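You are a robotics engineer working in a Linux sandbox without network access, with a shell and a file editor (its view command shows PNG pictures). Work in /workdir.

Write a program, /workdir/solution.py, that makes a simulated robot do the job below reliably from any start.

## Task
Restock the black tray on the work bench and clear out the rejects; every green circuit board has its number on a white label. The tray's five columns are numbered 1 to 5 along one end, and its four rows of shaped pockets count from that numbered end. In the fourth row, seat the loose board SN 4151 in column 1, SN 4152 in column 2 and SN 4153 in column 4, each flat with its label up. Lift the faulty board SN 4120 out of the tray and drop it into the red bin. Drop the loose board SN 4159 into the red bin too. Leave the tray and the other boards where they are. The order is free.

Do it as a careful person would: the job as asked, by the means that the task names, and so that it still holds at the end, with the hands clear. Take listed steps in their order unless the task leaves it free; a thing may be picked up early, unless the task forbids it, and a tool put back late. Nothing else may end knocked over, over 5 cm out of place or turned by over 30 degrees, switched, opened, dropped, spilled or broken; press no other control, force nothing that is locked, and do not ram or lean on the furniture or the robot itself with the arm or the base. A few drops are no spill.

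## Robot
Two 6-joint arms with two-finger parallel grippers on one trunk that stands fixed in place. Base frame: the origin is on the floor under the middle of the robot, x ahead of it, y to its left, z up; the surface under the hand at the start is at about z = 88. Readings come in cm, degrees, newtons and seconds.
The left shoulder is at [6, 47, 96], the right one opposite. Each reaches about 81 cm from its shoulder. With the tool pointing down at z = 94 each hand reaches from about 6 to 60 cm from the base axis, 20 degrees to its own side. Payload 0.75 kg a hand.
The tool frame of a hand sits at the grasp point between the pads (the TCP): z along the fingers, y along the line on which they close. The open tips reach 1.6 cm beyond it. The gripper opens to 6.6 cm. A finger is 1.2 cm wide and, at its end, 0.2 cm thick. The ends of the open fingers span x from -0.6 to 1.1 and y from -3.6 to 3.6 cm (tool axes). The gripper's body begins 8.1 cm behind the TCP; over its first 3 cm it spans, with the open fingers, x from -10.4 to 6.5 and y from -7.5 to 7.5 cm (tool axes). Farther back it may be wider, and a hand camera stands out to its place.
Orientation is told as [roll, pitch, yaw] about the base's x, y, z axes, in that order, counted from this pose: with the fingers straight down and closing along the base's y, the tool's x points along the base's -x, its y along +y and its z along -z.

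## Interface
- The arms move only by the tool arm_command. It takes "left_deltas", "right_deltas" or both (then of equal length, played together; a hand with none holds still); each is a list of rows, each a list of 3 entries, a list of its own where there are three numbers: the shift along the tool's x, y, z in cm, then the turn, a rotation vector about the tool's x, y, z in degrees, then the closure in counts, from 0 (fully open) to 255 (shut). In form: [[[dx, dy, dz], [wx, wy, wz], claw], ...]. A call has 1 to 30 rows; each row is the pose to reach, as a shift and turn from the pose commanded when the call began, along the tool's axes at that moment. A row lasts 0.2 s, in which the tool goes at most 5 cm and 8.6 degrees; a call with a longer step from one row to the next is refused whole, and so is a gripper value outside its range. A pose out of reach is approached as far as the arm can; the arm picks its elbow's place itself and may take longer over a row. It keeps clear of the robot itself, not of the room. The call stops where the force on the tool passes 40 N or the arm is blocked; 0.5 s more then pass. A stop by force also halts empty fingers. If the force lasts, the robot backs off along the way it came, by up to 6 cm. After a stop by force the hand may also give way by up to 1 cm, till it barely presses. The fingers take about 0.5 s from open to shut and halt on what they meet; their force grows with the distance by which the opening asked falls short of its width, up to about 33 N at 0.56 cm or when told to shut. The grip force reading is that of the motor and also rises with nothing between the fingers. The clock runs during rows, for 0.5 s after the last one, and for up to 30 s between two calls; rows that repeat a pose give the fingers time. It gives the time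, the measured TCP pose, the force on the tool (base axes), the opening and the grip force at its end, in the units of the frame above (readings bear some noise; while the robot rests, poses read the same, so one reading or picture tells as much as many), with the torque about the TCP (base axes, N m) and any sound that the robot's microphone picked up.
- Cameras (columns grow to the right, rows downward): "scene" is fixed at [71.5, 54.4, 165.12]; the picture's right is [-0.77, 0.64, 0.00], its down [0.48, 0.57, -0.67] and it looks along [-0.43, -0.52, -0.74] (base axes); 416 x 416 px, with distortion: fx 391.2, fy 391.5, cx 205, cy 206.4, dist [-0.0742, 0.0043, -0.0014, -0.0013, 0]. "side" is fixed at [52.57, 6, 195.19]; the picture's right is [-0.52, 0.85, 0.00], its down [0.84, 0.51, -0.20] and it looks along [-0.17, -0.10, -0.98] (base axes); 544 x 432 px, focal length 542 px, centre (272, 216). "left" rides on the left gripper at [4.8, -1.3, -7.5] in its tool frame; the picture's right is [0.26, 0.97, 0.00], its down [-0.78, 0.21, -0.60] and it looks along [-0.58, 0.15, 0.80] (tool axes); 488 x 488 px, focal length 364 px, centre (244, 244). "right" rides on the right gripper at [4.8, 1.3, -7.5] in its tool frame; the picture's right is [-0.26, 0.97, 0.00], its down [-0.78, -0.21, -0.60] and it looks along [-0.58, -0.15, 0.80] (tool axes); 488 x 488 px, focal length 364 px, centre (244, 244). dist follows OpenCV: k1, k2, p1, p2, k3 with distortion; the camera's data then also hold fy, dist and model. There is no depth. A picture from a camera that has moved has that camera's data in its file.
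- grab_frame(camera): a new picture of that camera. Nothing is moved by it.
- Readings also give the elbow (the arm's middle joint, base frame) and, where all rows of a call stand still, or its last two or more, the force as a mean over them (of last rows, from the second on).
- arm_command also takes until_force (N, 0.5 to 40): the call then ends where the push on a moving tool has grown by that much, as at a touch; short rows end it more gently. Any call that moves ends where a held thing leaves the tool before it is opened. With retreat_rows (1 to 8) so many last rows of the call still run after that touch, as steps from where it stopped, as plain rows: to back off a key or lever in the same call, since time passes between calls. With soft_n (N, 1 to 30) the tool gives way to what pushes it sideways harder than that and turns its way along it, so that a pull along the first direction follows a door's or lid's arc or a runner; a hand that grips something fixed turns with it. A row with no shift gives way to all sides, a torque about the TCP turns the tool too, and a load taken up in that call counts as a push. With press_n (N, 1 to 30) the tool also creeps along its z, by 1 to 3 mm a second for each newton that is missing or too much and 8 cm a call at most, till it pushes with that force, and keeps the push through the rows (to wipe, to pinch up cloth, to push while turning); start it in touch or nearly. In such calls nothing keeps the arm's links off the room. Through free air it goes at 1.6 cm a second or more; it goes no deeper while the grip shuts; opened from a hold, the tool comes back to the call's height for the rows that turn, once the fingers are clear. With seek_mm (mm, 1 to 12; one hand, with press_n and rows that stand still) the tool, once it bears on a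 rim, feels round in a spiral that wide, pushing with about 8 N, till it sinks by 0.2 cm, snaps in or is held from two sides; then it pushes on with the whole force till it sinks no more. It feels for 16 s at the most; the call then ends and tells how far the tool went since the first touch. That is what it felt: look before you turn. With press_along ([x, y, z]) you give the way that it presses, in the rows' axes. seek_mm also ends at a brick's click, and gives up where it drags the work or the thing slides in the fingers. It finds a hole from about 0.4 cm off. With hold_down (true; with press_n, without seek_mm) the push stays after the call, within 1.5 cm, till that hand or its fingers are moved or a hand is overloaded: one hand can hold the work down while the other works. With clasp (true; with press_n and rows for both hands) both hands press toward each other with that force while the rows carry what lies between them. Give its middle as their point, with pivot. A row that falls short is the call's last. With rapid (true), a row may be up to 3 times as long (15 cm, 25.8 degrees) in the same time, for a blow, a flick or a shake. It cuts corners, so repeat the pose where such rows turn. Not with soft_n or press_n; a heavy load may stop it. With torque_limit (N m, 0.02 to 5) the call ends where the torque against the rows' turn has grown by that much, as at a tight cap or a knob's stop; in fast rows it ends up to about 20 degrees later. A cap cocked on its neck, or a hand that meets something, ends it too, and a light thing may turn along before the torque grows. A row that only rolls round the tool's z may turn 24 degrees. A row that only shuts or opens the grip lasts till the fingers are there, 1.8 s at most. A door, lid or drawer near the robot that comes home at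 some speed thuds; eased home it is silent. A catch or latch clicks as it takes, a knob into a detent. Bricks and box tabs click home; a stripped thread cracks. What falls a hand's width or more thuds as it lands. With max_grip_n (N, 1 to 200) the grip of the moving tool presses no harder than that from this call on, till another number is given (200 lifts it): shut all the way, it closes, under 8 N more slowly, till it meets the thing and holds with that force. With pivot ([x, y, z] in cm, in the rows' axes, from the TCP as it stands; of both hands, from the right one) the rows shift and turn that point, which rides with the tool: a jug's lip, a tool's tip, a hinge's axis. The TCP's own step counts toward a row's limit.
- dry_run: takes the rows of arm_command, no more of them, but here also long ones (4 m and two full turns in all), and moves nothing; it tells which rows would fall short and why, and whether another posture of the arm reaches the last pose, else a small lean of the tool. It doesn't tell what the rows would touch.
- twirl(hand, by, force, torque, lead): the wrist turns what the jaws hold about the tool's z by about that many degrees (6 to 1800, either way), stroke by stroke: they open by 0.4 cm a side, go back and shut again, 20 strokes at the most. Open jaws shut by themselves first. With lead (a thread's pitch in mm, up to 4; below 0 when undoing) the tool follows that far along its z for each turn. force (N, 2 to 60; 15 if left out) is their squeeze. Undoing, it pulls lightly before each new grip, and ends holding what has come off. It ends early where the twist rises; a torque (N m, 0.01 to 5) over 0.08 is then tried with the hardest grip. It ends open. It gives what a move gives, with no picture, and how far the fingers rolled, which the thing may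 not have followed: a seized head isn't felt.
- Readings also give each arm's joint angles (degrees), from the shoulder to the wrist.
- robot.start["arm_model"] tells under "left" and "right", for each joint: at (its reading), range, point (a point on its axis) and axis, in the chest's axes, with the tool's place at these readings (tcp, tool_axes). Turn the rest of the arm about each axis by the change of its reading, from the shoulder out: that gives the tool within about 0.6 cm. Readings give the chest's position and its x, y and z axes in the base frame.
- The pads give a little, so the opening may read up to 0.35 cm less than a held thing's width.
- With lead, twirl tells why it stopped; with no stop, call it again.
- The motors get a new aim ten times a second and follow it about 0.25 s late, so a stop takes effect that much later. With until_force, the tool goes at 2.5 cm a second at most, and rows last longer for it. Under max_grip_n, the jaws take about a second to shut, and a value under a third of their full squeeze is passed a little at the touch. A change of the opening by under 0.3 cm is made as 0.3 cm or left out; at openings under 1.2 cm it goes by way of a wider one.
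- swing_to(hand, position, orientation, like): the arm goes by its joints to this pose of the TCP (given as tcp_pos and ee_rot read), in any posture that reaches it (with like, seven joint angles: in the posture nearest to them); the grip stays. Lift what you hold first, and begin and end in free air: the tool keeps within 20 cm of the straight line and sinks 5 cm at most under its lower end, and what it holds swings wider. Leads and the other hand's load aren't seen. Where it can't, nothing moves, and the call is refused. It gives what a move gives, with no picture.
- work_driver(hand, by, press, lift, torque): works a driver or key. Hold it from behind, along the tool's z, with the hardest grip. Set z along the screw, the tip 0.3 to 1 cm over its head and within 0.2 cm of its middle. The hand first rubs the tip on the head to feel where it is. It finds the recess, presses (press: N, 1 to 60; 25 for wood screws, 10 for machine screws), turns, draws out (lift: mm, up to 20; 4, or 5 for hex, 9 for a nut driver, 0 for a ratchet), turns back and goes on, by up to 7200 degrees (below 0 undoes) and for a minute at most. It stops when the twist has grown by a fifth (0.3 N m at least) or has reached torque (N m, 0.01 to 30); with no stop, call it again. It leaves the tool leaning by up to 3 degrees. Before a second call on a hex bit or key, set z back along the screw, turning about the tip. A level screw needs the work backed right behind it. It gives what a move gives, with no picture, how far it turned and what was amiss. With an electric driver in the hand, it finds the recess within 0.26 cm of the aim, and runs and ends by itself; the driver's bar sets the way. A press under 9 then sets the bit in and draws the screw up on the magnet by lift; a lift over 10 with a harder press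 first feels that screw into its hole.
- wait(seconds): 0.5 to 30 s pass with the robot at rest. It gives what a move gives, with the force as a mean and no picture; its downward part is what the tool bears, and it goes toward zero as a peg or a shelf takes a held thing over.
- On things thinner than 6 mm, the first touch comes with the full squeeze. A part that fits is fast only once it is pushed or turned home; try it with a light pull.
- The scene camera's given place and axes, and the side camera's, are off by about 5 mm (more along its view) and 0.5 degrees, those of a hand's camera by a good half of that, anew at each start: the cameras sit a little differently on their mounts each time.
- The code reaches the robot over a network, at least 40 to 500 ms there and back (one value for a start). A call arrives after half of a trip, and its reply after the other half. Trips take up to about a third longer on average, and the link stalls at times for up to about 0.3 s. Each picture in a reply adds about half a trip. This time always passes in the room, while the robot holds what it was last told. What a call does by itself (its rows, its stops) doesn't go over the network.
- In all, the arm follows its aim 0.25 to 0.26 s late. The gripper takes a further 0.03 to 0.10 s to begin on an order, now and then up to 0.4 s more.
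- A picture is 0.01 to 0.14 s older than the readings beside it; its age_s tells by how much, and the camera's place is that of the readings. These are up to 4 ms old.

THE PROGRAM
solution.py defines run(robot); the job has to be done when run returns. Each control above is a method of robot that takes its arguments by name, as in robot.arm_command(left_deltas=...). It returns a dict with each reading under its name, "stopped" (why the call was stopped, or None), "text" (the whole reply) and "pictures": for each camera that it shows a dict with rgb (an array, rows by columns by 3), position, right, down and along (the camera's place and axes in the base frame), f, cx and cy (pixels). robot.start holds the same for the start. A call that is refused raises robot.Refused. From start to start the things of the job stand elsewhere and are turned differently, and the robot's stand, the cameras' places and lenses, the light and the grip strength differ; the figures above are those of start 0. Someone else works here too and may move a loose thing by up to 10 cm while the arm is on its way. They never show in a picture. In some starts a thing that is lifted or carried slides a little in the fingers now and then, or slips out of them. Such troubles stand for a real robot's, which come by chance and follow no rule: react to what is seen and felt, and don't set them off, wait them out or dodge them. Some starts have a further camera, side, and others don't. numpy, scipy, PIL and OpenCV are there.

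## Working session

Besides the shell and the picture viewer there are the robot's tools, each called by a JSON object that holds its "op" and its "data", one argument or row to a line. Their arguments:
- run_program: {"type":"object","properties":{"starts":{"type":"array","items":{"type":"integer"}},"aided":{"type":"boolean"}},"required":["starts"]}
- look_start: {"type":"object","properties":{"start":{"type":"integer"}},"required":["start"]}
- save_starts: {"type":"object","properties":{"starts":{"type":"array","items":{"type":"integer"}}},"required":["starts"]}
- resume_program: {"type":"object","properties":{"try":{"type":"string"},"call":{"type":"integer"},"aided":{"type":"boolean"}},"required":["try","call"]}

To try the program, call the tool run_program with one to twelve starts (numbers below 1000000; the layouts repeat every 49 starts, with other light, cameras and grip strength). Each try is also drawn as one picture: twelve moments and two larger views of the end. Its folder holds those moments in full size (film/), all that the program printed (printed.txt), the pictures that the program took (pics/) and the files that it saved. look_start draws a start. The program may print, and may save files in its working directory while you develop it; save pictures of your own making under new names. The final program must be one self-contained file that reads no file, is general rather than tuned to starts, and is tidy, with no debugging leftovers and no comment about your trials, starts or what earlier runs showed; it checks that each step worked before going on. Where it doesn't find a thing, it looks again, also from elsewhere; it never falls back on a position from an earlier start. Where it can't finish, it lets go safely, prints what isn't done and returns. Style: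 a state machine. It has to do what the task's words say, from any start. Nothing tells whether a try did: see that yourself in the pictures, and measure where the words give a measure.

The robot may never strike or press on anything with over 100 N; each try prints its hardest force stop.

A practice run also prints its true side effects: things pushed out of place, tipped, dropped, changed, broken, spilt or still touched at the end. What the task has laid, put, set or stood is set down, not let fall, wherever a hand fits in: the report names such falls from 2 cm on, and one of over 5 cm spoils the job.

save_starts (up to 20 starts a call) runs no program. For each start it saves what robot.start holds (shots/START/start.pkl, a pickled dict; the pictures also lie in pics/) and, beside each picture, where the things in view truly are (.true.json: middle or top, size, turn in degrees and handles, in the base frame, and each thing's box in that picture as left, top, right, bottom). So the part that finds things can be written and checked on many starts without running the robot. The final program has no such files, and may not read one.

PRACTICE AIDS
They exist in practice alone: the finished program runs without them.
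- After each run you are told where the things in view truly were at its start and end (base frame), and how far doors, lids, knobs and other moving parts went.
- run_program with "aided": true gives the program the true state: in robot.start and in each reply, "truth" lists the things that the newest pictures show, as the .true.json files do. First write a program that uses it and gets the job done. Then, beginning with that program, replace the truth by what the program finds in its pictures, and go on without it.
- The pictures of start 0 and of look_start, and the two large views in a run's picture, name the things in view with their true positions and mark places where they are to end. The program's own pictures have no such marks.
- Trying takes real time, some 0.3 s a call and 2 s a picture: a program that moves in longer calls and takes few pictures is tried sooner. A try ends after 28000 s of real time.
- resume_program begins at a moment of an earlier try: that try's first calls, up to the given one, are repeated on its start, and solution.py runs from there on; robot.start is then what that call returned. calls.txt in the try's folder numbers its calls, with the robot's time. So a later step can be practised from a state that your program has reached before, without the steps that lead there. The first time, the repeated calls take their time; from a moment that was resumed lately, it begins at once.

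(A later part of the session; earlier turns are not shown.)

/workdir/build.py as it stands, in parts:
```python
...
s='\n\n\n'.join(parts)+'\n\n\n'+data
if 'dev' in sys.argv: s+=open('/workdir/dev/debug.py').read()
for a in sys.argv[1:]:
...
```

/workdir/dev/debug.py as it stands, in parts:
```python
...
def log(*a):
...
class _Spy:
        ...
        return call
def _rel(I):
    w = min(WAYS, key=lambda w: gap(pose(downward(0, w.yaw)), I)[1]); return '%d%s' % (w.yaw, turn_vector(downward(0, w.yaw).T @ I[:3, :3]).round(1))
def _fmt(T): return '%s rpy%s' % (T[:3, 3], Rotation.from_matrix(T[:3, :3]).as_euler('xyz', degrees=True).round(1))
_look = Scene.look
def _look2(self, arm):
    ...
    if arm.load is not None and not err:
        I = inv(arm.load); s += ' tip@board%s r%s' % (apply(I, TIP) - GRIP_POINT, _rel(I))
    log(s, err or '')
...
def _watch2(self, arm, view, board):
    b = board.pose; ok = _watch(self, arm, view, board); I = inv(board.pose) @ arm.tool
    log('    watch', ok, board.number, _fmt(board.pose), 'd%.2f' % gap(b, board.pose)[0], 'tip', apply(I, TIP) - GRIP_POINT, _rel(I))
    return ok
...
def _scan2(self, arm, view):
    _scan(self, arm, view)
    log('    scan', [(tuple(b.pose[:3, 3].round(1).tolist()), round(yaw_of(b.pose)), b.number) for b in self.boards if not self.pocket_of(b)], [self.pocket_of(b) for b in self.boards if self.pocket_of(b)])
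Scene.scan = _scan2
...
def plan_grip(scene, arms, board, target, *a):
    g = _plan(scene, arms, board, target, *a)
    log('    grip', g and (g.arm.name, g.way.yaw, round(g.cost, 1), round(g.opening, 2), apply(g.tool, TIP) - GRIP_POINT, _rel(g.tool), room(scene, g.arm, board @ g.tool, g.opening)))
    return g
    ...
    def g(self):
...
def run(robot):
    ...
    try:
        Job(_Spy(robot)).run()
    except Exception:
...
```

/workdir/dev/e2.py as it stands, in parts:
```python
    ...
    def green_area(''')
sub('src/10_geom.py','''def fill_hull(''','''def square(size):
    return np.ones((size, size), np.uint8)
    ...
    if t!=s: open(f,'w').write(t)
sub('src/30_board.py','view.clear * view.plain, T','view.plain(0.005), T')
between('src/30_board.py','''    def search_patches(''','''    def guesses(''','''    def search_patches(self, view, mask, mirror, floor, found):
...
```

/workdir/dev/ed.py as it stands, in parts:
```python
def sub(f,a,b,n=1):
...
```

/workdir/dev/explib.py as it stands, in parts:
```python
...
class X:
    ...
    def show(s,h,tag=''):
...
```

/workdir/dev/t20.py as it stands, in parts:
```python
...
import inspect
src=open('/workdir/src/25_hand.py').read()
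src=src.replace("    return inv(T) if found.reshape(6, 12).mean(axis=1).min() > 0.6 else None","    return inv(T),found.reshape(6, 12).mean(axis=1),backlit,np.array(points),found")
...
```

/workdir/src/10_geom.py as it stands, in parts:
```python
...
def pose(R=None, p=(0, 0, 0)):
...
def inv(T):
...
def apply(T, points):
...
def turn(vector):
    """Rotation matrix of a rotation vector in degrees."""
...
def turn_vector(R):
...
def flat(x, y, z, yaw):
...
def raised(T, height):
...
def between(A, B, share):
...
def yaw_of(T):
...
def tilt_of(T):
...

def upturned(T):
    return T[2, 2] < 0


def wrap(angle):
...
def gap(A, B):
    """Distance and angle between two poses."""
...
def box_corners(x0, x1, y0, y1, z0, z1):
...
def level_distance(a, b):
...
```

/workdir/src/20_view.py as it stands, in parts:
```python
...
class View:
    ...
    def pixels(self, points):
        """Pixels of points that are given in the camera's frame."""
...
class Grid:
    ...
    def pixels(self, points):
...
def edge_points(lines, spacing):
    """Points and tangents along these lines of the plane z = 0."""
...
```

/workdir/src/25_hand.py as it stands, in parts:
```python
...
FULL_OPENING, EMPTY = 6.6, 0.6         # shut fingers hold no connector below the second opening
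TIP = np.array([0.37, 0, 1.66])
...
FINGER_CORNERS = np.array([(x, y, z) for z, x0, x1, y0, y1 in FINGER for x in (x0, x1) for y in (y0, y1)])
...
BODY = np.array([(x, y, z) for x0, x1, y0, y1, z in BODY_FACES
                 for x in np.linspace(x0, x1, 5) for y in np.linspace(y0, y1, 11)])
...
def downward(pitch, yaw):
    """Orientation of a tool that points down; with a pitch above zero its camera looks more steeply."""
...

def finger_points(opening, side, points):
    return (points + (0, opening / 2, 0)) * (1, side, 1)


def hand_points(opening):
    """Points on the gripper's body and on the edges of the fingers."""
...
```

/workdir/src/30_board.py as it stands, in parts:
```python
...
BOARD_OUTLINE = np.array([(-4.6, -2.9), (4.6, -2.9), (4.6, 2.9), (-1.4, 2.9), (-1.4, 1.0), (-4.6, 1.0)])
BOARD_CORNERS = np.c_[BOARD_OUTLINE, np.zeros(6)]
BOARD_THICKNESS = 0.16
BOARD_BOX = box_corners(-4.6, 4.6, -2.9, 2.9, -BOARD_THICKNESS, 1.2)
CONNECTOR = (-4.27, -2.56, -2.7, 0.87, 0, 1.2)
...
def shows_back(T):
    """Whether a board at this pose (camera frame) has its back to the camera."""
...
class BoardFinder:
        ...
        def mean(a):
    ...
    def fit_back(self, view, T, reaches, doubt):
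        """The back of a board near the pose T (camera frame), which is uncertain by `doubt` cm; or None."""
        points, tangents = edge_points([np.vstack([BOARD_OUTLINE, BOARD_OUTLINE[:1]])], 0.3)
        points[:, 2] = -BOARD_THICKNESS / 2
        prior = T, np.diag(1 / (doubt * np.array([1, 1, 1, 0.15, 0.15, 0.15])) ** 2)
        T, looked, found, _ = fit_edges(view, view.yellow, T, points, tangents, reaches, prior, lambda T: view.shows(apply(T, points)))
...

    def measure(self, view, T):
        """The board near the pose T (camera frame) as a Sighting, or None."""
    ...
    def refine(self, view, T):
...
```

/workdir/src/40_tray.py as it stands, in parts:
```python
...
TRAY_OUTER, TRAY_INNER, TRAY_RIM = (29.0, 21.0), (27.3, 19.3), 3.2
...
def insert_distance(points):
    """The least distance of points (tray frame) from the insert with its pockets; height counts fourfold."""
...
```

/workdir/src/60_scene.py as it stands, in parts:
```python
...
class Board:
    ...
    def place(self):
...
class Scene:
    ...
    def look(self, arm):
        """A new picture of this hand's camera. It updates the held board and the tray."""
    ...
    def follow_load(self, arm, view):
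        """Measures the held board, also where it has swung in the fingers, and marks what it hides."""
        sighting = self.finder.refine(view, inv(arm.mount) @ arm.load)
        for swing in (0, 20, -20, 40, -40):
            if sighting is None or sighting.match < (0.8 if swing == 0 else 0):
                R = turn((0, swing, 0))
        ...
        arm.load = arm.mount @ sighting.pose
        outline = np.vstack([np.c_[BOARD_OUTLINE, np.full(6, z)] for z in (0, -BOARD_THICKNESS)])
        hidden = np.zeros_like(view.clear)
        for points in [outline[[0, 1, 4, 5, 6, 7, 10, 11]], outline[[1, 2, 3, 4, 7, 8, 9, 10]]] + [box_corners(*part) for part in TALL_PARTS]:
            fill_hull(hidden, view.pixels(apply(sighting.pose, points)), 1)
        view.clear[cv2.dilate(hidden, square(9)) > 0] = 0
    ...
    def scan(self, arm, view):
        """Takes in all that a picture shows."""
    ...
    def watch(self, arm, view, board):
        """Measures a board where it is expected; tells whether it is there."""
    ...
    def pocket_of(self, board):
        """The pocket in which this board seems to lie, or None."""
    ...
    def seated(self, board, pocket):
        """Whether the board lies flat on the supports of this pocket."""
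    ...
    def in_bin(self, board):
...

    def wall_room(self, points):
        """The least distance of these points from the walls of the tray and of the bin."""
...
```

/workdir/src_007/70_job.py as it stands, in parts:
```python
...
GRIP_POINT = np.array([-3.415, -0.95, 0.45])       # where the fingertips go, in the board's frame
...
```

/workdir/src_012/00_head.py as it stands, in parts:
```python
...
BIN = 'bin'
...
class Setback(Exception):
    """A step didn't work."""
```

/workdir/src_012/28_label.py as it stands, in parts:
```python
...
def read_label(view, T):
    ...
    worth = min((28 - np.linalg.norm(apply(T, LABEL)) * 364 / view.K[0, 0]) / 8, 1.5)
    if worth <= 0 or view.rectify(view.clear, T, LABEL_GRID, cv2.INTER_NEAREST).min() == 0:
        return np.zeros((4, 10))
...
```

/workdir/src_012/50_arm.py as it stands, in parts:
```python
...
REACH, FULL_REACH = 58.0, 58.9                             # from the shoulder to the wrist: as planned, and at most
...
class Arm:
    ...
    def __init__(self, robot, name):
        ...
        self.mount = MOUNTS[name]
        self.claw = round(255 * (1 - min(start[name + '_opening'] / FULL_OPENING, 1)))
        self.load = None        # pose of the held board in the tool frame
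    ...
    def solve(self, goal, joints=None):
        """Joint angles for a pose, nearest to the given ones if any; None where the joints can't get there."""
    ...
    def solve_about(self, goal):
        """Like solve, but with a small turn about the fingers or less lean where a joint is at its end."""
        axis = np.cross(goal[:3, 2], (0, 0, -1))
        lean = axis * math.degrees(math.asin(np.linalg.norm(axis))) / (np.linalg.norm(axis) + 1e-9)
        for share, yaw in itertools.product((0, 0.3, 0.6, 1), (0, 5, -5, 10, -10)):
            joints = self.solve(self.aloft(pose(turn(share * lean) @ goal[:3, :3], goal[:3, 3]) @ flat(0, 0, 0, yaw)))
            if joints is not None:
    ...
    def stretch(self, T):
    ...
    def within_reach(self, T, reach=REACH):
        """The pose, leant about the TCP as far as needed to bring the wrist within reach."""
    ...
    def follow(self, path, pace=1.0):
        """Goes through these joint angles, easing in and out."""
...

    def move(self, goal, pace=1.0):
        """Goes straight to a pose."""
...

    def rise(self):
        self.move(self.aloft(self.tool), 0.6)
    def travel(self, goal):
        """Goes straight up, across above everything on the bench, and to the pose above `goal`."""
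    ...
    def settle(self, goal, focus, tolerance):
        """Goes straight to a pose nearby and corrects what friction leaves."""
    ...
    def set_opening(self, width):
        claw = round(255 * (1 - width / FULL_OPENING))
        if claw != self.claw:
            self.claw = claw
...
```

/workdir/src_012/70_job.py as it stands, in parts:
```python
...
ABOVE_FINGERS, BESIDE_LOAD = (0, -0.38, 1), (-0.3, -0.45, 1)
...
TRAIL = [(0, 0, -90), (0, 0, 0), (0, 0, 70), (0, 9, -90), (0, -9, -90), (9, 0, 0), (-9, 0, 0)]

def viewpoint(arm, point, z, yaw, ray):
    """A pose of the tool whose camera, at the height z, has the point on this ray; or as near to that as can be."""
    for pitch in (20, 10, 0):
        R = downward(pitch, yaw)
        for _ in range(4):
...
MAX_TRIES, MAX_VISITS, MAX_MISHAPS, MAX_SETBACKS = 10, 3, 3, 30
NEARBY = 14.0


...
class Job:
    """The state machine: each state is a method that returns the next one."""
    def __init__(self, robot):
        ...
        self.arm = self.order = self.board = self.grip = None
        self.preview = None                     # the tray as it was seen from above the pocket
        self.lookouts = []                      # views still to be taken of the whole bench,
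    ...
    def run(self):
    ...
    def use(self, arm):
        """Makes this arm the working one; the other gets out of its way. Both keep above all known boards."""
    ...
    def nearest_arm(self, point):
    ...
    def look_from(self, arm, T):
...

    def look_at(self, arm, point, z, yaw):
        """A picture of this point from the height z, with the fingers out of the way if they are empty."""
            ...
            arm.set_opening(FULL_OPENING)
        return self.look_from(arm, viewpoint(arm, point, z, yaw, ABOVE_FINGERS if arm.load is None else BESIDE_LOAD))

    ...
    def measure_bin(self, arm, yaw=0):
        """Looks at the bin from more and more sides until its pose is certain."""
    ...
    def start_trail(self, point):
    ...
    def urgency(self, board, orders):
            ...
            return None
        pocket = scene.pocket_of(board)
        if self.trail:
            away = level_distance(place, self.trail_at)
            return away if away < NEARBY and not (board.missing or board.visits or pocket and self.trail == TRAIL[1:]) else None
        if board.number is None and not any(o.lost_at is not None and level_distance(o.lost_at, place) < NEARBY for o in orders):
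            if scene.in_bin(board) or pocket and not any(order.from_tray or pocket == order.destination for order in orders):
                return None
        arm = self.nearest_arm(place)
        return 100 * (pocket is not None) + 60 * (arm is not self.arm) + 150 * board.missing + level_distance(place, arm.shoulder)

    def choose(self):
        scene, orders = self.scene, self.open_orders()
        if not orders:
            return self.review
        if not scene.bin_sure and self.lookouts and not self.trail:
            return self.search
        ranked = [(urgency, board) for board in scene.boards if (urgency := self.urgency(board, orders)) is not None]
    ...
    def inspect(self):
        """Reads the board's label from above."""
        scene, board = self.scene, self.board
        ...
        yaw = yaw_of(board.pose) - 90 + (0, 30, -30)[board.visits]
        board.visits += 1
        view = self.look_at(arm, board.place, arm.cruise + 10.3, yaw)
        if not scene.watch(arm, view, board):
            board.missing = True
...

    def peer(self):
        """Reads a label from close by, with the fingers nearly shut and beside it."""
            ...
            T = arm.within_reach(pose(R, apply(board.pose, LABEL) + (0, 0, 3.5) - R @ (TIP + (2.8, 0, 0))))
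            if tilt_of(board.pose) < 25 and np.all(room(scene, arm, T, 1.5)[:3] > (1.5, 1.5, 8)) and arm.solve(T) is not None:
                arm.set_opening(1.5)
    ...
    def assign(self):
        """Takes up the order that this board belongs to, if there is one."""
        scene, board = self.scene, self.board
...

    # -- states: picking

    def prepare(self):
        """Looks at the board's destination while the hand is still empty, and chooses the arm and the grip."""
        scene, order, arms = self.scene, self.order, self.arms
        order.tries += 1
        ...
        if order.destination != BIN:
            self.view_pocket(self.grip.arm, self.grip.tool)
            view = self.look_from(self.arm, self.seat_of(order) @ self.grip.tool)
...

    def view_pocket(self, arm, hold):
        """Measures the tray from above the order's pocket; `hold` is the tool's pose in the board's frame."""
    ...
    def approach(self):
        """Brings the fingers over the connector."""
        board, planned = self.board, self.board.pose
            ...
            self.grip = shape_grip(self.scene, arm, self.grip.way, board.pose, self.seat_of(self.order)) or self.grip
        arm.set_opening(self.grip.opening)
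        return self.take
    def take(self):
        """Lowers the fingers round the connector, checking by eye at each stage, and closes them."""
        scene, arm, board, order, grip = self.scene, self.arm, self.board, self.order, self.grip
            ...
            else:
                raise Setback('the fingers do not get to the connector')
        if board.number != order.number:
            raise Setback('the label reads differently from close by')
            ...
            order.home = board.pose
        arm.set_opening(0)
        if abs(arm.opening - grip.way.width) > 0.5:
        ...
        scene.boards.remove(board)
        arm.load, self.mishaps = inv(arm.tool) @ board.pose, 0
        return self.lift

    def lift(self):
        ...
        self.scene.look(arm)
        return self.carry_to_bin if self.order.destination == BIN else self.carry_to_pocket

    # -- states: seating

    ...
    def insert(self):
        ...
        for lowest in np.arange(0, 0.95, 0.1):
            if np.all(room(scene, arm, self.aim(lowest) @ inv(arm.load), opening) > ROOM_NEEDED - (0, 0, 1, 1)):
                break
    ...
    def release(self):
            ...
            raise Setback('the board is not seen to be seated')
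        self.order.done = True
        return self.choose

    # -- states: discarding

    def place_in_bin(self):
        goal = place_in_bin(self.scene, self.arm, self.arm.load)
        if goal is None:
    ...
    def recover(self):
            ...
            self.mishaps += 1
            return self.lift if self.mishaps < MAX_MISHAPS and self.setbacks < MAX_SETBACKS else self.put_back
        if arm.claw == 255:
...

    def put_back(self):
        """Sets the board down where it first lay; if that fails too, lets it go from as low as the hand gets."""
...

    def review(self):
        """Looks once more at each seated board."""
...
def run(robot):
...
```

```bash
cd /workdir && cat > src/65_grip.py <<'E'
# ---------------------------------------------------------------- grips

# A way to hold a board. Its frame, given in the board's, has the fingertips in its origin, the hand on its z and the
# fingers on its y. The cost tells how much worse than the best way it is.
Way = namedtuple('Way', 'frame width cost')
Grip = namedtuple('Grip', 'cost arm way tool opening')


def both_ways(point, roll, yaw, width, costs):
    return [Way(pose(turn((roll, 0, 0)) @ turn((0, 0, yaw + 180 * k)), point), width, cost) for k, cost in enumerate(costs)]


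WAYS = [*both_ways((-3.415, -0.92, 0.45), 0, -90, 1.71, (0, 7)),       # across the connector
        *both_ways((-3.415, -0.92, 0.45), 0, 0, 3.57, (9, 10)),        # along the connector
        *both_ways((2.6, -1.8, 0.4), 0, -83, 2.6, (30, 37)),           # by the two capacitors
        *both_ways((-3.4, -0.95, 0.4), 180, 0, 3.9, (0, 0)),           # from the back: by the edges at the narrow end,
        *both_ways((3.4, 0, 0.4), 180, 0, 5.8, (3, 3)),                # at the wide end,
        *both_ways((1.6, 2.25, 0.4), 180, 90, 6.0, (10, 10))]          # and along the wide part
RELEASE_GAP = 0.22
# A grip's shape: lean, tip, the two fingers' gaps and their rise. What is best, how much a change counts, and the limits.
SHAPE, SHAPE_SCALE = np.array([0, 0, 0.6, 0.6, 0]), np.array([18, 7, 0.25, 0.25, 0.1])
SHAPE_LIMITS = [(-42, 35), (-15, 15), (0.15, 0.7), (0.15, 0.7), (-0.1, 0.35)]
# Room from the walls and from what lies beneath, the height of the gripper's body, and reach to spare.
ROOM_WANTED, ROOM_NEEDED = np.array([1.0, 0.0, 8.0, 0.3]), np.array([-0.2, -0.2, 4.8, -0.6])
ROOM_SCALE = np.array([0.25, 0.06, 1.5, 0.25])


def grip_pose(way, shape, skew=0):
    """The tool's pose in the frame of a board that it takes in this way, and the opening for that.

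    The fingers lean along their faces and stay so in the grip; the skew and half the tip vanish as they close."""
    lean, tip, *gaps, rise = shape
    R = downward(lean, 0) @ turn((tip, 0, 0)) @ turn((0, 0, skew))
    across = box_corners(-0.7, 0.7, -way.width / 2, way.width / 2, 0, 0.75) @ R[:, 1]
    low, high = across.min() - gaps[0], across.max() + gaps[1]
    return way.frame @ pose(R, R @ ((0, (low + high) / 2, 0) - TIP) + (0, 0, rise)), high - low


def backed(T, distance):
    """A board's pose, shifted along the normal of its upper side."""
    return T @ flat(0, 0, -distance if upturned(T) else distance, 0)


def room(scene, arm, tool, opening):
    points = apply(tool, hand_points(opening))
    heights = points[:, 2] - scene.bench
    return np.array([scene.wall_room(points), min(insert_distance(apply(inv(scene.tray), points)), 4 * heights.min() + 1),
                     heights[:len(BODY)].min(), REACH - arm.stretch(raised(tool, 2.5))])


def shape_grip(scene, arm, way, board, target):
    """The best grip of this way on a board at this pose that also suits its pose at the target (if any); or None."""
    def poses(shape, skew=0):
        tool, opening = grip_pose(way, shape, skew)
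        needed = [(board @ tool, opening)]
        if slope_of(board) > 8:
            needed.append((backed(board, 2.8) @ tool, opening))
        if target is not None:
            held = grip_pose(way, (shape[0], 0.45 * shape[1], 0, 0, shape[4]))[0]
            needed.append((raised(target, 1.2) @ held, way.width + 2 * RELEASE_GAP))
        return needed

    def cost(shape):
        tool, opening = grip_pose(way, shape)
        tips = apply(inv(way.frame) @ tool, [finger_points(opening, side, FINGER_CORNERS[:4]) for side in (-1, 1)])[..., 2]
        excess = np.r_[(0.21 - shape[2:4]) / 0.03, (-0.3 - tips.min()) / 0.05, (tips.mean(axis=1).max() - 0.3) / 0.05,
                       (opening - FULL_OPENING) / 0.03,
                       np.ravel([(ROOM_WANTED - room(scene, arm, *needed)) / ROOM_SCALE for needed in poses(shape)])]
        faults = np.r_[(shape - SHAPE) / SHAPE_SCALE, np.maximum(excess, 0)]
        return way.cost + faults @ faults
    shape = SHAPE
    for size in (1, -0.5):
        simplex = shape - size * np.vstack([np.zeros(5), np.diag(SHAPE_SCALE * (1, -1, 1, 1, -1))])
        shape = minimize(cost, shape, method='Nelder-Mead', bounds=SHAPE_LIMITS,
                         options={'initial_simplex': simplex, 'xatol': 0.5, 'fatol': 0.03, 'maxfev': 200}).x
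    for skew in (0, 6, -6, 12, -12):        # helps where the last joint is at its end
        if all(width < FULL_OPENING + 0.05 and np.all(room(scene, arm, T, width) > ROOM_NEEDED) and arm.solve(T) is not None
               for T, width in poses(shape, skew)):
            return Grip(cost(shape) + (skew / 7) ** 2, arm, way, *grip_pose(way, shape, skew))
    return None


def plan_grip(scene, arms, board, target, failures):
    """The best grip of any of these arms, or None. Ways that have failed count as worse."""
    best = None
    for way, arm in itertools.product(WAYS, arms):
        penalty = sum(12 * (failed.width == way.width) + 6 * (failed is way) for failed in failures)
        possible = all(upturned(way.frame) == upturned(T) and arm.stretch(T @ grip_pose(way, SHAPE)[0]) < REACH + 14
                       for T in (board, target) if T is not None)
        if possible and (best is None or way.cost + penalty < best.cost):
            grip = shape_grip(scene, arm, way, board, target)
            if grip and (best is None or grip.cost + penalty < best.cost):
                best = grip._replace(cost=grip.cost + penalty)
    return best


# ---------------------------------------------------------------- where a held board goes

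def holding(arm, load, place):
    """The tool's pose that holds a board over this level pose, with that side up which faces the hand.

    The board is as level as the arm allows, and nothing is lower than the place."""
    tool = place @ pose(turn((0 if upturned(load) else 180, 0, 0))) @ inv(load)
    R = turn(righting(tool) * max(0, 1 - 28 / (np.linalg.norm(righting(tool)) + 1e-6))) @ tool[:3, :3]
    tool = arm.within_reach(pose(R, place[:3, 3] - R @ load[:3, 3]))
    return raised(tool, place[2, 3] - apply(tool, np.vstack([apply(load, BOARD_BOX), hand_points(4)]))[:, 2].min())


def place_in_bin(scene, arm, load, opening):
    """The tool's pose that holds a board low in the middle of the bin, with room for this opening; or None."""
    points = apply(inv(load), hand_points(opening)[len(BODY):])
    points = np.vstack([BOARD_BOX, points[np.abs(points[:, 2]) < 3.5]])
    middle = (points.min(axis=0) + points.max(axis=0)) / 2 * (1, 1 if upturned(load) else -1, 0)
    options = []
    for yaw, height in itertools.product((0, 180, 12, -12, 168, 192), (2.4, 3.4, 4.4, 5.4)):
        tool = holding(arm, load, scene.bin @ flat(0, 0, height, yaw) @ pose(None, -middle))
        joints, slope = arm.solve(tool), slope_of(tool @ load)
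        if joints is not None and slope < 35:
            lacking = max(0.7 - scene.wall_room(apply(tool, hand_points(opening))), 0)
            options.append((abs(joints[5] - arm.joints[5]) + 8 * slope + 200 * bool(yaw % 180) + 100 * height + 1000 * lacking, tool))
    return min(options, key=lambda option: option[0])[1] if options else None


def place_aside(scene, arm, spots):
    """The tool's pose that lays its board on one of these spots of the bench, as far from other things as can be; or None."""
    others = [board.place for board in scene.boards if not (board.missing or scene.pocket_of(board) or scene.in_bin(board))]
    options = []
    for spot, yaw in itertools.product(spots, range(-150, 181, 30)):
        tool = holding(arm, arm.load, flat(*spot, scene.bench + 0.1, yaw))
        free = min([scene.wall_room(apply(tool @ arm.load, BOARD_EDGES[0])), 5] + [level_distance(p, spot) - 7 for p in others])
        if free > 0.3 and np.all(room(scene, arm, tool, FULL_OPENING)[:3] > (0.5, 0, 4.8)) and arm.solve(tool) is not None:
            options.append((abs(yaw) / 150 + slope_of(tool @ arm.load) / 10 - free, tool))
    return min(options, key=lambda option: option[0])[1] if options else None


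def turning_path(scene, arm, way):
    """Poses of the tool that turn a board label up between the fingers, and its pose in the tool after that; or None.

    The board hangs by its edges. Its far end catches inside the tray's wall, and the hand goes over the wall and down."""
    far = max(apply(inv(way.frame), BOARD_CORNERS)[:, 0], key=abs)
    x, _, z = (arm.load @ way.frame)[:3, 0] * np.sign(far)
    hang = wrap(math.degrees(math.atan2(z, -np.sign(far) * x)) - 90) + 90
    lean = max(40 - hang, 0)
    wall = scene.tray @ flat(-14, arm.side * TRAY_INNER[1], TRAY_RIM, arm.side * 90)
    path = []
    for share in np.linspace(0, 1, 25):
        angle = (1 - share) * (hang + lean) + share * 178
        caught = np.interp(angle, (40, 90, 180), (1.5, 2.2, 1.5))
        along = turn((0, angle, 0)) @ (-1, 0, 0)
        pivot = abs(far) * along - caught * (along if angle > 90 else np.array([0, 0, 1]))
        R = turn((0, (1 - share) * lean, 0)) @ downward(0, 180 * (far < 0))
        path.append(wall @ pose(R, pivot - R @ PIVOT))
    path.insert(0, pose(None, -wall[:3, 0]) @ path[0])
    if lean > 50 or any(arm.solve(T) is None for T in path[::5]):
        return None
    return path, swung(arm.load, np.sign(far) * (178 - hang))
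E
cat > dev/e3.py <<'E'
from ed import *
sub('src/10_geom.py','''def upturned(T):''','''def slope_of(T):
    return 90 - abs(90 - tilt_of(T))


def upturned(T):''')
sub('src/25_hand.py','''WRIST = ''','''PIVOT = TIP - (0, 0, 0.5)              # a held board swings about this point
WRIST = ''')
sub('src/25_hand.py','''def finger_points(''','''def righting(tool):
    """The rotation vector that would make a leaning tool point straight down."""
    axis = np.cross(tool[:3, 2], (0, 0, -1))
    return axis * (180 - tilt_of(tool)) / (np.linalg.norm(axis) + 1e-9)


def swung(load, angle):
    """A held board's pose after it has turned between the fingers."""
    R = turn((0, angle, 0))
    return pose(R, PIVOT - R @ PIVOT) @ load


def finger_points(''')
between('src/50_arm.py','''        axis = np.cross(goal[:3, 2], (0, 0, -1))''','''        for share, yaw''','')
sub('src/50_arm.py','turn(share * lean)','turn(share * righting(goal))')
sub('src/50_arm.py','''        claw = round(255 * (1 - width / FULL_OPENING))
        if claw''','''        claw = claw_for(width)
        if claw''')
sub('src/50_arm.py','''round(255 * (1 - min(start[name + '_opening'] / FULL_OPENING, 1)))''','''claw_for(start[name + '_opening'])''')
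sub('src/25_hand.py','''def righting(''','''def claw_for(opening):
    return round(255 * max(1 - opening / FULL_OPENING, 0))


def righting(''')
sub('src/30_board.py','''BOARD_THICKNESS = 0.16
''','''BOARD_EDGES = edge_points([np.vstack([BOARD_OUTLINE, BOARD_OUTLINE[:1]])], 0.3)
BOARD_THICKNESS = 0.16
''')
between('src/30_board.py','''        points, tangents = edge_points([np''','''        prior = T''','''        points, tangents = BOARD_EDGES[0] - (0, 0, BOARD_THICKNESS / 2), BOARD_EDGES[1]
''')
sub('src/28_label.py','if worth <= 0 or view','if worth <= 0 or shows_back(T) or view')
between('src/60_scene.py','''        sighting = self.finder.refine(view, inv(arm.mount) @ arm.load)''','''        outline = np.vstack''','''        def held(sighting):
            return sighting if sighting and np.linalg.norm(apply(arm.mount @ sighting.pose @ inv(arm.load), PIVOT) - PIVOT) < 1.5 else None
        sighting = held(self.finder.refine(view, inv(arm.mount) @ arm.load))
        for swing in sorted(range(-160, 181, 20), key=abs):
            if sighting is None or sighting.match < (0.8 if swing == 0 else 0):
                sighting = held(self.finder.measure(view, inv(arm.mount) @ swung(arm.load, swing))) or sighting
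        if sighting:
            arm.load = arm.mount @ sighting.pose
        elif upturned(arm.load):
            raise Setback('the board is not in the fingers as it should be')
''')
sub('src/60_scene.py','view.pixels(apply(sighting.pose, points)), 1)','view.pixels(apply(inv(arm.mount) @ arm.load, points)), 1)')
sub('src/60_scene.py','''        """Measures the held board, also where it has swung in the fingers, and marks what it hides."""
''','''        """Measures the held board, also where it has swung in the fingers, and marks what it hides.

        Its top face has to be recognised; of its back too little outline may show."""
''')
sub('src/60_scene.py','''    def wall_room(''','''    def covered(self, board):
        """Whether another board lies on this one."""
        return any(level_distance(other.place, board.place) < 7 and other.place[2] > board.place[2] + 0.4
                   for other in self.boards if not other.missing)

    def wall_room(''')
J='src/70_job.py'
sub(J,'''def viewpoint(arm, point, z, yaw, ray):
    """A pose of the tool whose camera, at the height z, has the point on this ray; or as near to that as can be."""
    for pitch in (20, 10, 0):
        R = downward(pitch, yaw)''','''def viewpoint(arm, point, z, yaw, slant):
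    """A pose of the tool whose camera, at the height z, sees the point well; or as near to that as can be."""
    ray = ABOVE_FINGERS if arm.load is None else BESIDE_LOAD
    for pitch in (20, 10, 0):
        R = downward(pitch - slant, yaw)''')
sub(J,'def look_at(self, arm, point, z, yaw):','def look_at(self, arm, point, z, yaw, slant=0):')
sub(J,'viewpoint(arm, point, z, yaw, ABOVE_FINGERS if arm.load is None else BESIDE_LOAD)','viewpoint(arm, point, z, yaw, slant)')
sub(J,'''        self.preview = None  ''','''        self.direct = False                     # whether the grip suits the board's destination
        self.taken_from, self.spots = None, []  # where the held board lay, and where boards have lain on the bench
        self.back_in_bin = False                # whether a board is known to lie in the bin with its label down
        self.preview = None  ''')
between(J,'''        pocket = scene.pocket_of(board)
        if self.trail''','''    def choose(''','''        pocket = scene.pocket_of(board)
        if self.back_in_bin and upturned(board.pose) and scene.in_bin(board):
            return None
        if self.trail:
            away = level_distance(place, self.trail_at)
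            skip = board.missing or board.visits or away > NEARBY or pocket and self.trail == TRAIL[1:]
            return None if skip else away + NEARBY * scene.covered(board)
        if board.number is None and not any(o.lost_at is not None and level_distance(o.lost_at, place) < NEARBY for o in orders):
            if scene.in_bin(board) or pocket and not any(order.from_tray or pocket == order.destination for order in orders):
                return None
        arm = self.nearest_arm(place)
        # Loose boards nearer to the tray go first, so that none is carried over another.
        rank = 100 + level_distance(place, arm.shoulder) if pocket else abs(apply(inv(scene.tray), place)[1])
        return rank + 60 * (arm is not self.arm) + 150 * (board.missing or scene.covered(board))

''')
between(J,'''        """Reads the board's label from above."""''','''    def peer(''','''        """Reads the board's label from above, or from the side that a leaning board faces."""
        scene, board = self.scene, self.board
        arm = self.use(self.nearest_arm(board.place))
        yaw, slant = yaw_of(board.pose) - 90, 0
        if slope_of(board.pose) > STEEP:
            x, y, _ = board.place - backed(board.pose, 1)[:3, 3]
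            yaw, slant = math.degrees(math.atan2(y, x)), min(slope_of(board.pose), 45)
        view = self.look_at(arm, board.place, arm.cruise + 10.3, yaw + (0, 30, -30)[board.visits], slant)
        board.visits += 1
        if scene.watch(arm, view, board):
            return self.peer if board.number is None and tilt_of(board.pose) < STEEP else self.assign
        board.missing = True
        scene.scan(arm, view)
        for order in self.orders:
            if order.board is board:
                order.lost_at = board.place
        if board.missing and board.visits == 1 and not self.trail:
            self.start_trail(board.place)
        return self.choose

''')
sub(J,'''        view = self.look_at(arm, board.place, arm.cruise + 10.3, yaw + (0, 30, -30)[board.visits], slant)
        board.visits += 1
''','''        board.visits += 1
        view = self.look_at(arm, board.place, arm.cruise + 10.3, yaw + (0, 30, -30)[board.visits - 1], slant)
''')
sub(J,'if tilt_of(board.pose) < 25 and np.all(room','if np.all(room')
sub(J,'NEARBY = 14.0\n','NEARBY, STEEP = 14.0, 25.0\n')
between(J,'''        """Takes up the order that this''','''    # -- states: picking''','''        """Takes up the order that this board belongs to. One that has tipped over and hides its label is a lost one."""
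        scene, board, orders = self.scene, self.board, self.open_orders()
        if board.number is None and tilt_of(board.pose) > STEEP:
            orders = [order for order in orders if order.lost_at is not None]
        else:
            orders = [order for order in orders if order.number == board.number]
        if not orders:
            return self.choose
        order = self.order = min(orders, key=lambda order: order.destination == BIN)
        order.board, order.from_tray, board.visits, self.trail = board, False, 0, []
        if board.number is not None:
            order.lost_at = None
        scene.boards = [other for other in scene.boards if other.number != order.number and other is not board] + [board]
        order.done = scene.in_bin(board) if order.destination == BIN else scene.seated(board, order.destination)
        self.back_in_bin |= order.done and upturned(board.pose)
        return self.choose if order.done else self.prepare

''')
between(J,'''        scene, order, arms = self.scene, self.order, self.arms''','''            self.view_pocket(self.grip.arm''','''        scene, order = self.scene, self.order
        order.tries += 1
        if order.home is None:
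            order.home = self.board.place
        if order.destination == BIN:
            seen_with_board = scene.tray_fix
            if scene.bin is None or not self.measure_bin(self.nearest_arm(scene.bin[:3, 3])):
                raise Setback('the bin is not in sight')
            scene.tray_fix = seen_with_board
            self.grip = next((grip for grip in self.free_grips(scene.bin[:3, 3])
                              if place_in_bin(scene, grip.arm, inv(grip.tool), grip.opening) is not None), None)
        else:
            self.grip = plan_grip(scene, self.arms, self.board.pose, self.seat_of(order), order.failures)
        self.direct = self.grip is not None
        self.grip = self.grip or next(self.free_grips(order.home), None)
        if self.grip is None:
            order.tries += 2
            raise Setback('the fingers have no room at the board')
        if self.direct and order.destination != BIN:
''')
sub(J,'''    def view_pocket(''','''    def free_grips(self, point):
        """Each arm's best grip with no regard to a pocket; first that of the arm nearer to this point."""
        for arm in sorted(self.arms, key=lambda arm: arm is not self.nearest_arm(point)):
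            yield from filter(None, [plan_grip(self.scene, [arm], self.board.pose, None, self.order.failures)])

    def view_pocket(''')
between(J,'''        """Brings the fingers over the connector."""''','''        arm.set_opening(self.grip.opening)''','''        """Brings the fingers over the board, which may not be in full view from up there."""
        scene, board, planned = self.scene, self.board, self.board.pose
        arm = self.use(self.grip.arm)
        arm.set_opening(FULL_OPENING)
        view = self.look_from(arm, backed(planned, 2.8) @ self.grip.tool)
        gone = not scene.watch(arm, view, board) and scene.finder.share(view, view.clear, inv(view.camera) @ planned) > 0.55
        if gone or np.any(np.greater(gap(planned, board.pose), (1.2, 9))):
            raise Setback('the board is no longer where it was')
        if scene.tray_seen:
            self.grip = shape_grip(scene, arm, self.grip.way, board.pose, self.seat_of(self.order) if self.direct else None) or self.grip
''')
sub(J,'Lowers the fingers round the connector, checking','Lowers the fingers to the grip, checking')
sub(J,'the fingers do not get to the connector','the fingers do not get to the grip')
between(J,'''        if board.number != order.number:''','''        arm.set_opening(0)''','''        if board.number != order.number and (board.number is not None or order.lost_at is None):
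            raise Setback('the label reads differently from close by')
''')
sub(J,'''        arm.load, self.mishaps = inv(arm.tool) @ board.pose, 0
''','''        arm.load, self.taken_from, self.mishaps = inv(arm.tool) @ board.pose, board.pose, 0
        if board.place[2] < scene.bench + 2 and not scene.in_bin(board):
            self.spots.append(board.place[:2])
''')
between(J,'''        return self.carry_to_bin if self.order.destination == BIN''','''    # -- states: seating''','''        if self.direct:
            return self.carry_to_bin if self.order.destination == BIN else self.carry_to_pocket
        return self.turn_over if upturned(self.grip.way.frame) and tilt_of(arm.load) < 145 else self.lay_aside

    # -- states: changing the grip

    def turn_over(self):
        """Turns a board that has landed on its face label up again."""
        scene, arm = self.scene, self.arm
        for stage in (self.use(arm).travel, lambda T: arm.settle(T, PIVOT, 0.25)):
            plan = turning_path(scene, arm, self.grip.way)
            if plan is None:
                return self.lay_aside
            path, load = plan
            stage(path[0])
            scene.look(arm)
        arm.trace(path[1:], 0.4)
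        arm.load = load
        arm.rise()
        scene.look(arm)
        if tilt_of(arm.load) < 145:
            raise Setback('the board has not turned over')
        return self.lay_aside

    def lay_aside(self):
        """Sets the board down where it can be taken anew, or else where it lay; if that keeps failing, lets it go."""
        arm = self.arm
        if self.mishaps <= MAX_MISHAPS + 1:
            goal = place_aside(self.scene, arm, self.spots)
            if goal is None:
                lowest = apply(self.taken_from, BOARD_BOX)[:, 2].min()
                goal = holding(arm, arm.load, flat(*self.taken_from[:2, 3], lowest + 0.3, yaw_of(self.taken_from)))
            self.use(arm).travel(goal)
            arm.settle(raised(goal, 1.6), arm.load[:3, 3], 0.2)
            arm.move(raised(arm.tool, -1.5), 0.3)
        self.let_go(0.4)
        return self.choose if self.setbacks < MAX_SETBACKS else self.finish

''')
between(J,'''    def put_back(''','''    def review(''','')
sub(J,'else self.put_back','else self.lay_aside')
sub(J,'place_in_bin(self.scene, self.arm, self.arm.load)','place_in_bin(self.scene, self.arm, self.arm.load, self.grip.way.width + 1)')
sub(J,'''        self.order.done = True
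        return self.choose

    # -- states: trouble''','''        self.order.done = True
        self.back_in_bin |= upturned(self.board.pose)
        return self.choose

    # -- states: trouble''')
between('src/50_arm.py','''    def move(self''','''    def rise(''','''    def trace(self, poses, pace):
        """Goes through these poses, which are close to each other."""
        path = [self.joints]
        for T in poses:
            if path[-1] is not None:
                path.append(self.solve(self.within_reach(T, FULL_REACH), path[-1]))
        self.follow(path[1:], pace)

    def move(self, goal, pace=1.0):
        """Goes straight to a pose."""
        count = math.ceil(max(np.divide(gap(self.tool, goal), (1.5, 4))) + 1e-9)
        self.trace([between(self.tool, goal, (k + 1) / count) for k in range(count)], pace)

''')
D='dev/debug.py'
between(D,'def _rel(I):','def _fmt','''def _way(I): return min(WAYS, key=lambda w: gap(w.frame @ pose(downward(0, 0)), I)[1] + 10 * np.linalg.norm(apply(I, TIP)[:2] - w.frame[:2, 3]))
def _wn(w): return [k for k, x in enumerate(WAYS) if x is w][0]
def _rel(I, w=None):
    w = w or (_ST['job'].grip.way if _ST['job'].grip and _ST['state'] not in ('inspect', 'peer') else _way(I)); J = inv(w.frame) @ I
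    return '%s w%d%s' % (apply(J, TIP), _wn(w), turn_vector(downward(0, 0).T @ J[:3, :3]).round(1))
''')
sub(D,"' tip@board%s r%s' % (apply(I, TIP) - GRIP_POINT, _rel(I))","' tip@board%s' % _rel(I) + (' UNSEEN' if arm.load is load0 else '')")
sub(D,"'tip', apply(I, TIP) - GRIP_POINT, _rel(I))","'tip', _rel(I))")
sub(D,"g.way.yaw, round(g.cost, 1), round(g.opening, 2), apply(g.tool, TIP) - GRIP_POINT, _rel(g.tool),","'%.1f %.2f' % (g.cost, g.opening), _rel(g.tool, g.way),")
sub(D,"apply(g.tool, TIP) - GRIP_POINT, _rel(g.tool),","_rel(g.tool, g.way),")
sub(D,"        Job(_Spy(robot)).run()","        _ST['job'] = Job(_Spy(robot)); _ST['job'].run()")
sub(D,"(tuple(b.pose[:3, 3].round(1).tolist()), round(yaw_of(b.pose)), b.number)","(tuple(b.pose[:3, 3].round(1).tolist()), round(yaw_of(b.pose)), round(tilt_of(b.pose)), b.number)")
E
cd dev && python3 e3.py && cd .. && python3 build.py dev && cat dev/t23.py && for s in 2 12 15 23 27 33 9 36 14; do echo $s; grep DROPPED runs/012_start$s/log.txt | tr '\n' ';' | sed 's/DROPPED//g'; echo; done; cat runs/012_start12/calls.txt | sed -n 1,8p
```

```text
2125 lines
# offline test of the grip planner
import sys; sys.path.insert(0,'/workdir/dev')
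from layouts import *
import itertools
from scipy.optimize import least_squares, minimize
exec(open('/workdir/src/00_head.py').read())
for f in ('50_arm','60_scene','65_grip'): exec(compile(open('/workdir/src/%s.py'%f).read(),f,'exec'))
class R: pass
def world(s):
    r=R(); r.start=pickle.load(open('/workdir/shots/%d/start.pkl'%s,'rb')); arms=[Arm(r,'left'),Arm(r,'right')]
    L=layout(s); sc=Scene.__new__(Scene); sc.bench=88; sc.bin=L['bin']; sc.tray_fix=R(); sc.tray_fix.pose=L['tray']
    return sc,arms,L
def desc(sc,g,B):
    if g is None: return 'NONE'
    e=Rotation.from_matrix((downward(0,g.way.yaw).T@g.tool[:3,:3])).as_euler('YXZ',degrees=True)
    tip=apply(g.tool,TIP)-GRIP_POINT
    return '%s%4d c%4.1f l%3.0f t%3.0f o%.2f a%5.2f r%4.2f w%.1f'%(g.arm.name[0],g.way.yaw,g.cost,*e[:2],g.opening,tip[0]+tip[1],tip[2],min(9,room(sc,g.arm,B@g.tool,g.opening)[0]))
if __name__=='__main__':
  for s in [0,4,5,6,10,13,14,15,23,31,32,36]:
    sc,arms,L=world(s); Bs=sorted(L['boards'],key=lambda B:B[1,3]); o='%2d'%s; t=time.time()
    for B,tg in zip(Bs+[sc.tray@seat(4,5)],[(4,1),(4,2),(4,4),None,None]):
        g=plan_grip(sc,arms if tg else arms[:1],B,sc.tray@seat(*tg) if tg else None)
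        o+=' | '+desc(sc,g,B)
        if g and not tg and place_in_bin(sc,g.arm,inv(g.tool)) is None: o+=' NOBIN'
    print(o,'%.1fs'%(time.time()-t))
2
  67  168.9  4159 [45.47 32.98 95.93]; 100  234.0  4159 [44.6  32.35 98.44]; 175  470.5  4152 [ 34.38 -20.84  98.13]; 228  609.2  4151 [ 48.39 -38.61  97.63]; 255  663.8  4151 [ 45.77 -33.93  98.18]; 396 1027.0  4120 [34.92 21.28 98.43];
12
  62  173.2  4159 [46.47 27.31 94.22];  90  233.3  4159 [46.66 27.4  93.81]; 216  495.5  4152 [ 38.99 -45.9   96.43]; 253  581.5  4152 [ 38.49 -45.9   97.96]; 351  788.9  4120 [37.44  8.41 98.02]; 388  876.9  4120 [37.55  8.32 97.97]; 458 1042.0  4151 [ 40.55 -35.5   96.99]; 490 1100.7  4151 [ 38.31 -25.65  97.59];
15
 133  292.5  4159 [32.61 26.55 98.03]; 164  346.8  4153 [38.3  13.74 98.39]; 199  421.1  4120 [32.81 10.16 97.7 ]; 233  494.4  4120 [32.08 18.19 98.05]; 374  841.3  4151 [ 39.77 -32.13  93.32]; 414  964.9  4151 [ 36.96 -31.4   98.37];
23
  62  150.3  4159 [47.25 35.22 97.97]; 110  250.6  4153 [44.06 20.19 97.99]; 146  309.6  4153 [42.8  17.75 97.9 ]; 177  380.5  4120 [37.84 23.5  98.19]; 209  453.7  4120 [38.05 21.88 98.61]; 286  605.8  4152 [ 35.38 -18.75  97.63]; 313  652.0  4152 [ 36.21 -12.9   97.82]; 384  758.5  4151 [ 48.36 -25.08  98.  ]; 425  821.0  4151 [ 45.63 -22.19  98.1 ]; 519 1005.7  4159 [38.08 37.55 98.38];
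27
  69  167.5  4159 [41.47 29.72 98.3 ]; 114  276.6  4159 [34.13 27.16 97.97]; 152  366.1  4152 [ 38.14 -23.22  97.54]; 179  414.0  4152 [ 37.57 -17.91  97.64]; 274  703.5  4151 [ 51.71 -33.34  98.01]; 312  827.3  4151 [ 49.81 -33.09  98.31]; 434 1113.7  4120 [33.98 29.36 97.73];
33
  67  183.8  4159 [32.91 20.82 98.07]; 102  247.9  4153 [44.8  14.24 92.49]; 178  402.7  4153 [43.93 14.87 93.62]; 269  604.0  4152 [ 30.2  -45.77  97.7 ]; 351  855.0  4152 [ 31.18 -34.22  97.77]; 432 1041.2  4151 [ 45.37 -38.04  92.05]; 463 1094.5  4151 [ 45.42 -38.14  92.05]; 564 1284.8  4120 [32.92 11.64 97.18]; 590 1343.0  4120 [30.75 19.37 97.97];
9
  81  186.6  4159 [36.97 27.92 98.16]; 145  343.9  4152 [ 31.46 -40.28  95.03]; 173  390.8  4152 [ 31.62 -34.73  97.69]; 261  535.4  4120 [32.55 15.19 98.39]; 288  583.6  4120 [32.   17.87 98.32]; 358  710.0  4151 [ 39.6  -26.11  98.18];
36
  64  164.6  4159 [38.18 38.21 98.28]; 196  529.8  4152 [32.02 -7.43 98.08]; 232  610.2  4152 [31.63 -8.66 97.35]; 299  746.7  4151 [ 43.58 -21.52  96.2 ]; 328  798.8  4151 [ 43.54 -21.52  96.66]; 436 1004.5  4120 [32.15 30.07 97.99];
14
  92  219.1  4153 [46.28 11.86 98.14]; 123  268.1  4153 [42.57  4.52 97.83]; 207  433.8  4152 [ 44.48 -33.72  98.  ]; 247  540.2  4152 [ 43.08 -31.79  98.11]; 352  764.4  4151 [ 52.6  -28.93  98.22]; 390  822.0  4151 [ 43.17 -18.56  98.18]; 471  948.5  4120 [40.99 23.13 97.99]; 522 1072.7  4159 [53.3  40.03 97.99]; 548 1121.8  4159 [52.33 39.27 97.92];
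1 2.7 s arm_command
2 7.4 s arm_command
3 7.8 s grab_frame
4 9.8 s arm_command
5 10.1 s grab_frame
6 16.2 s arm_command
7 16.6 s grab_frame
8 24.2 s arm_command
```

```bash
cd /workdir && cat > dev/resume.py <<'E'

# ================= resumed cases (development only) =================
# robot time: lost number, lost at, home, numbers still to do besides
_CASES = {1100.7: (4151, (38.3, -25.6), (40.5, -36), []), 414.0: (4152, (37.6, -17.9), (41, -42), []), 470.5: (4152, (34.4, -20.8), (44, -46), []),
          346.8: (4153, (38.3, 13.7), (41, 20), []), 309.6: (4153, (42.8, 17.8), (47, 25), []), 183.8: (4159, (32.9, 20.8), (44, 24), [4153]),
          1343.0: (4120, (30.8, 19.4), (44, 24), []), 186.6: (4159, (37, 27.9), (41, 30), [4153]), 1004.5: (4120, (32.2, 30), (42, 38), []),
          948.5: (4120, (41, 23.1), (50, 30), []), 0.0: (4153, (42, 18), (47, 25), [])}
_init0 = Job.__init__
def _init3(self, robot):
    _init0(self, robot)
    t = robot.start['time_s']; key = min(_CASES, key=lambda k: abs(k - t))
    number, lost, home, rest = _CASES[key if abs(key - t) < 15 else 0.0]
    log('case', t, number)
    for o in self.orders:
        if o.number == number:
            o.lost_at, o.home, o.from_tray = np.array([*lost, 98.]), np.array([*home, 88.]), False
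            self.spots.append(np.array(home, float))
        elif o.number not in rest:
            o.done = o.reviewed = True
Job.__init__ = _init3
E
for s in 27 2 15 23; do grep -m3 "watch True" runs/012_start$s/log.txt | cut -c1-70; grep "watch True 415[12]" runs/012_start$s/log.txt | sed -n '1p' | cut -c1-70;  grep "watch True 4153" runs/012_start$s/log.txt | sed -n '1p'| cut -c1-70; echo; done; python3 build.py dev resume.py
```

```text
  44  119.3     watch True 4159 [46.83 32.73 88.41] rpy[-0.1  0.1 -0.2
  50  136.4     watch True 4159 [46.79 32.72 88.4 ] rpy[ 0.   0.1 -0.1
  53  141.8     watch True 4159 [46.82 32.78 88.37] rpy[ 0.   0.1 -0.1
 128  322.6     watch True 4152 [ 39.15 -40.37  88.5 ] rpy[ 0.2 -0.6 2
 453 1165.5     watch True 4153 [46.81 23.74 88.36] rpy[ 0.2  0.5 -0.3

  44  125.0     watch True 4159 [45.28 32.91 88.23] rpy[-0.2 -0.2 -0. 
  50  142.7     watch True 4159 [45.28 32.88 88.29] rpy[ 0.  -0.1  0.1
  53  148.1     watch True 4159 [45.28 32.95 88.27] rpy[ 0.  -0.3  0.2
 125  320.6     watch True 4152 [ 35.94 -37.56  88.2 ] rpy[   0.4    0

  46  120.2     watch True 4159 [42.34 30.36 88.18] rpy[ 0.5  0.1 -0.5
  53  138.6     watch True 4159 [42.3  30.41 88.14] rpy[ 0.6  0.4 -0.7
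  56  143.8     watch True 4159 [42.31 30.37 88.09] rpy[ 0.6  0.2 -0.7
 274  589.2     watch True 4152 [ 27.9  -39.53  88.25] rpy[ -0.3  -0.2
 140  306.9     watch True 4153 [42.3  21.35 88.24] rpy[ 0.3  0.1 -0.5

  42  115.0     watch True 4159 [47.21 35.11 87.78] rpy[-0.   0.1 -0.3
  47  127.5     watch True 4159 [47.24 35.11 87.83] rpy[ 0.2 -0.2 -0.3
  51  134.2     watch True 4159 [47.22 35.09 87.81] rpy[-0.1 -0.2 -0.3
 255  556.5     watch True 4152 [ 32.98 -32.18  88.06] rpy[ 0.1  0.2 -
  88  214.6     watch True 4153 [47.19 26.09 87.79] rpy[-0.2  0.3 -0.3

2145 lines
```

{"op": "resume_program", "data": {
  "try": "012_start12",
  "call": 492,
  "aided": true
}}

```text
start 12: the program ran to its end; ended at 1446 s after 131 calls; force stops 0; side effects: none; picture: runs/013_start12/film.png
truly, at the start (base frame, cm): circuit board middle [40.4, -36.0, 88.7], turned 86.0 degrees; bench tray pocket D1 top [37.6, -23.3, 91.1], turned 90.0 degrees; circuit board middle [38.8, -46.2, 88.7], turned -161.0 degrees; bench tray pocket D2 top [37.6, -16.0, 91.1], turned 90.0 degrees; circuit board middle [47.0, 17.4, 88.7], turned 90.0 degrees; bench tray pocket D4 top [37.6, -1.3, 91.1], turned 90.0 degrees; circuit board middle [37.6, 6.1, 91.8], turned 90.0 degrees; rework bin middle [34.5, 22.4, 91.0], turned -90.0 degrees; circuit board middle [47.0, 26.4, 88.7], turned 90.0 degrees; circuit board middle [37.6, -8.6, 91.8], turned 90.0 degrees; green start button middle [59.5, 39.0, 96.1], slid to -0.0 (shut 0.0, open 0.4); circuit board middle [48.9, -16.0, 91.8], turned 90.0 degrees; circuit board middle [48.8, -1.2, 91.8], turned 90.0 degrees; bench tray middle [55.0, -8.6, 91.7], turned 90.0 degrees; tester power switch middle [59.7,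 21.0, 96.6], turned to 0.0 degrees (shut 0.0, open 90.0); circuit board middle [60.0, -23.3, 91.8], turned 89.0 degrees
truly, at the end (base frame, cm): circuit board middle [37.6, -23.3, 91.8], turned 89.0 degrees; bench tray pocket D1 top [37.5, -23.3, 91.1], turned 90.0 degrees; circuit board middle [37.5, -16.0, 91.8], turned 89.0 degrees; bench tray pocket D2 top [37.5, -16.0, 91.1], turned 90.0 degrees; circuit board middle [37.7, -1.3, 91.8], turned 90.0 degrees; bench tray pocket D4 top [37.5, -1.3, 91.1], turned 90.0 degrees; circuit board middle [34.8, 23.1, 90.4], turned 178.0 degrees; rework bin middle [34.5, 22.4, 91.0], turned -90.0 degrees; circuit board middle [34.5, 21.0, 89.1], turned -5.0 degrees; white near button middle [34.4, -58.0, 90.4], slid to -0.0 (shut 0.0, open 0.4); drive switch middle [44.5, -58.5, 90.9], turned to 0.0 degrees (shut 0.0, open 90.0); black far button middle [34.4, -63.0, 90.4], slid to -0.0 (shut 0.0, open 0.4); green start button middle [59.5, 39.0, 96.1], slid to -0.0 (shut 0.0, open 0.4); clamp switch middle [44.5, -66.0, 90.9], turned to 0.0 degrees (shut 0.0, open 90.0); circuit board middle [48.8, -16.0, 91.8], turned 90.0 degrees; tester power switch middle [59.7, 21.0, 96.6], turned to 0.0 degrees (shut 0.0, open 90.0)
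truly, parts that move: green start button slides from 0 (shut) to 4 (open) mm: -0 at the start, -0 to -0 on the way, -0 at the end; tester power switch turns from 0 (shut) to 90 (open) degrees: 0 at the start, 0 to 0 on the way, 0 at the end; white near button slides from 0 (shut) to 4 (open) mm: -0 at the start, -0 to -0 on the way, -0 at the end; drive switch turns from 0 (shut) to 90 (open) degrees: 0 at the start, 0 to 0 on the way, 0 at the end; black far button slides from 0 (shut) to 4 (open) mm: -0 at the start, -0 to -0 on the way, -0 at the end; clamp switch turns from 0 (shut) to 90 (open) degrees: 0 at the start, 0 to 0 on the way, 0 at the end
Setback in turn_over: the board is not in the fingers as it should be
Setback in lift: the board is not in the fingers as it should be
Setback in lift: the board is not in the fingers as it should be
The job is done.
pics 42 calls 131 sim 1445 real 507
```

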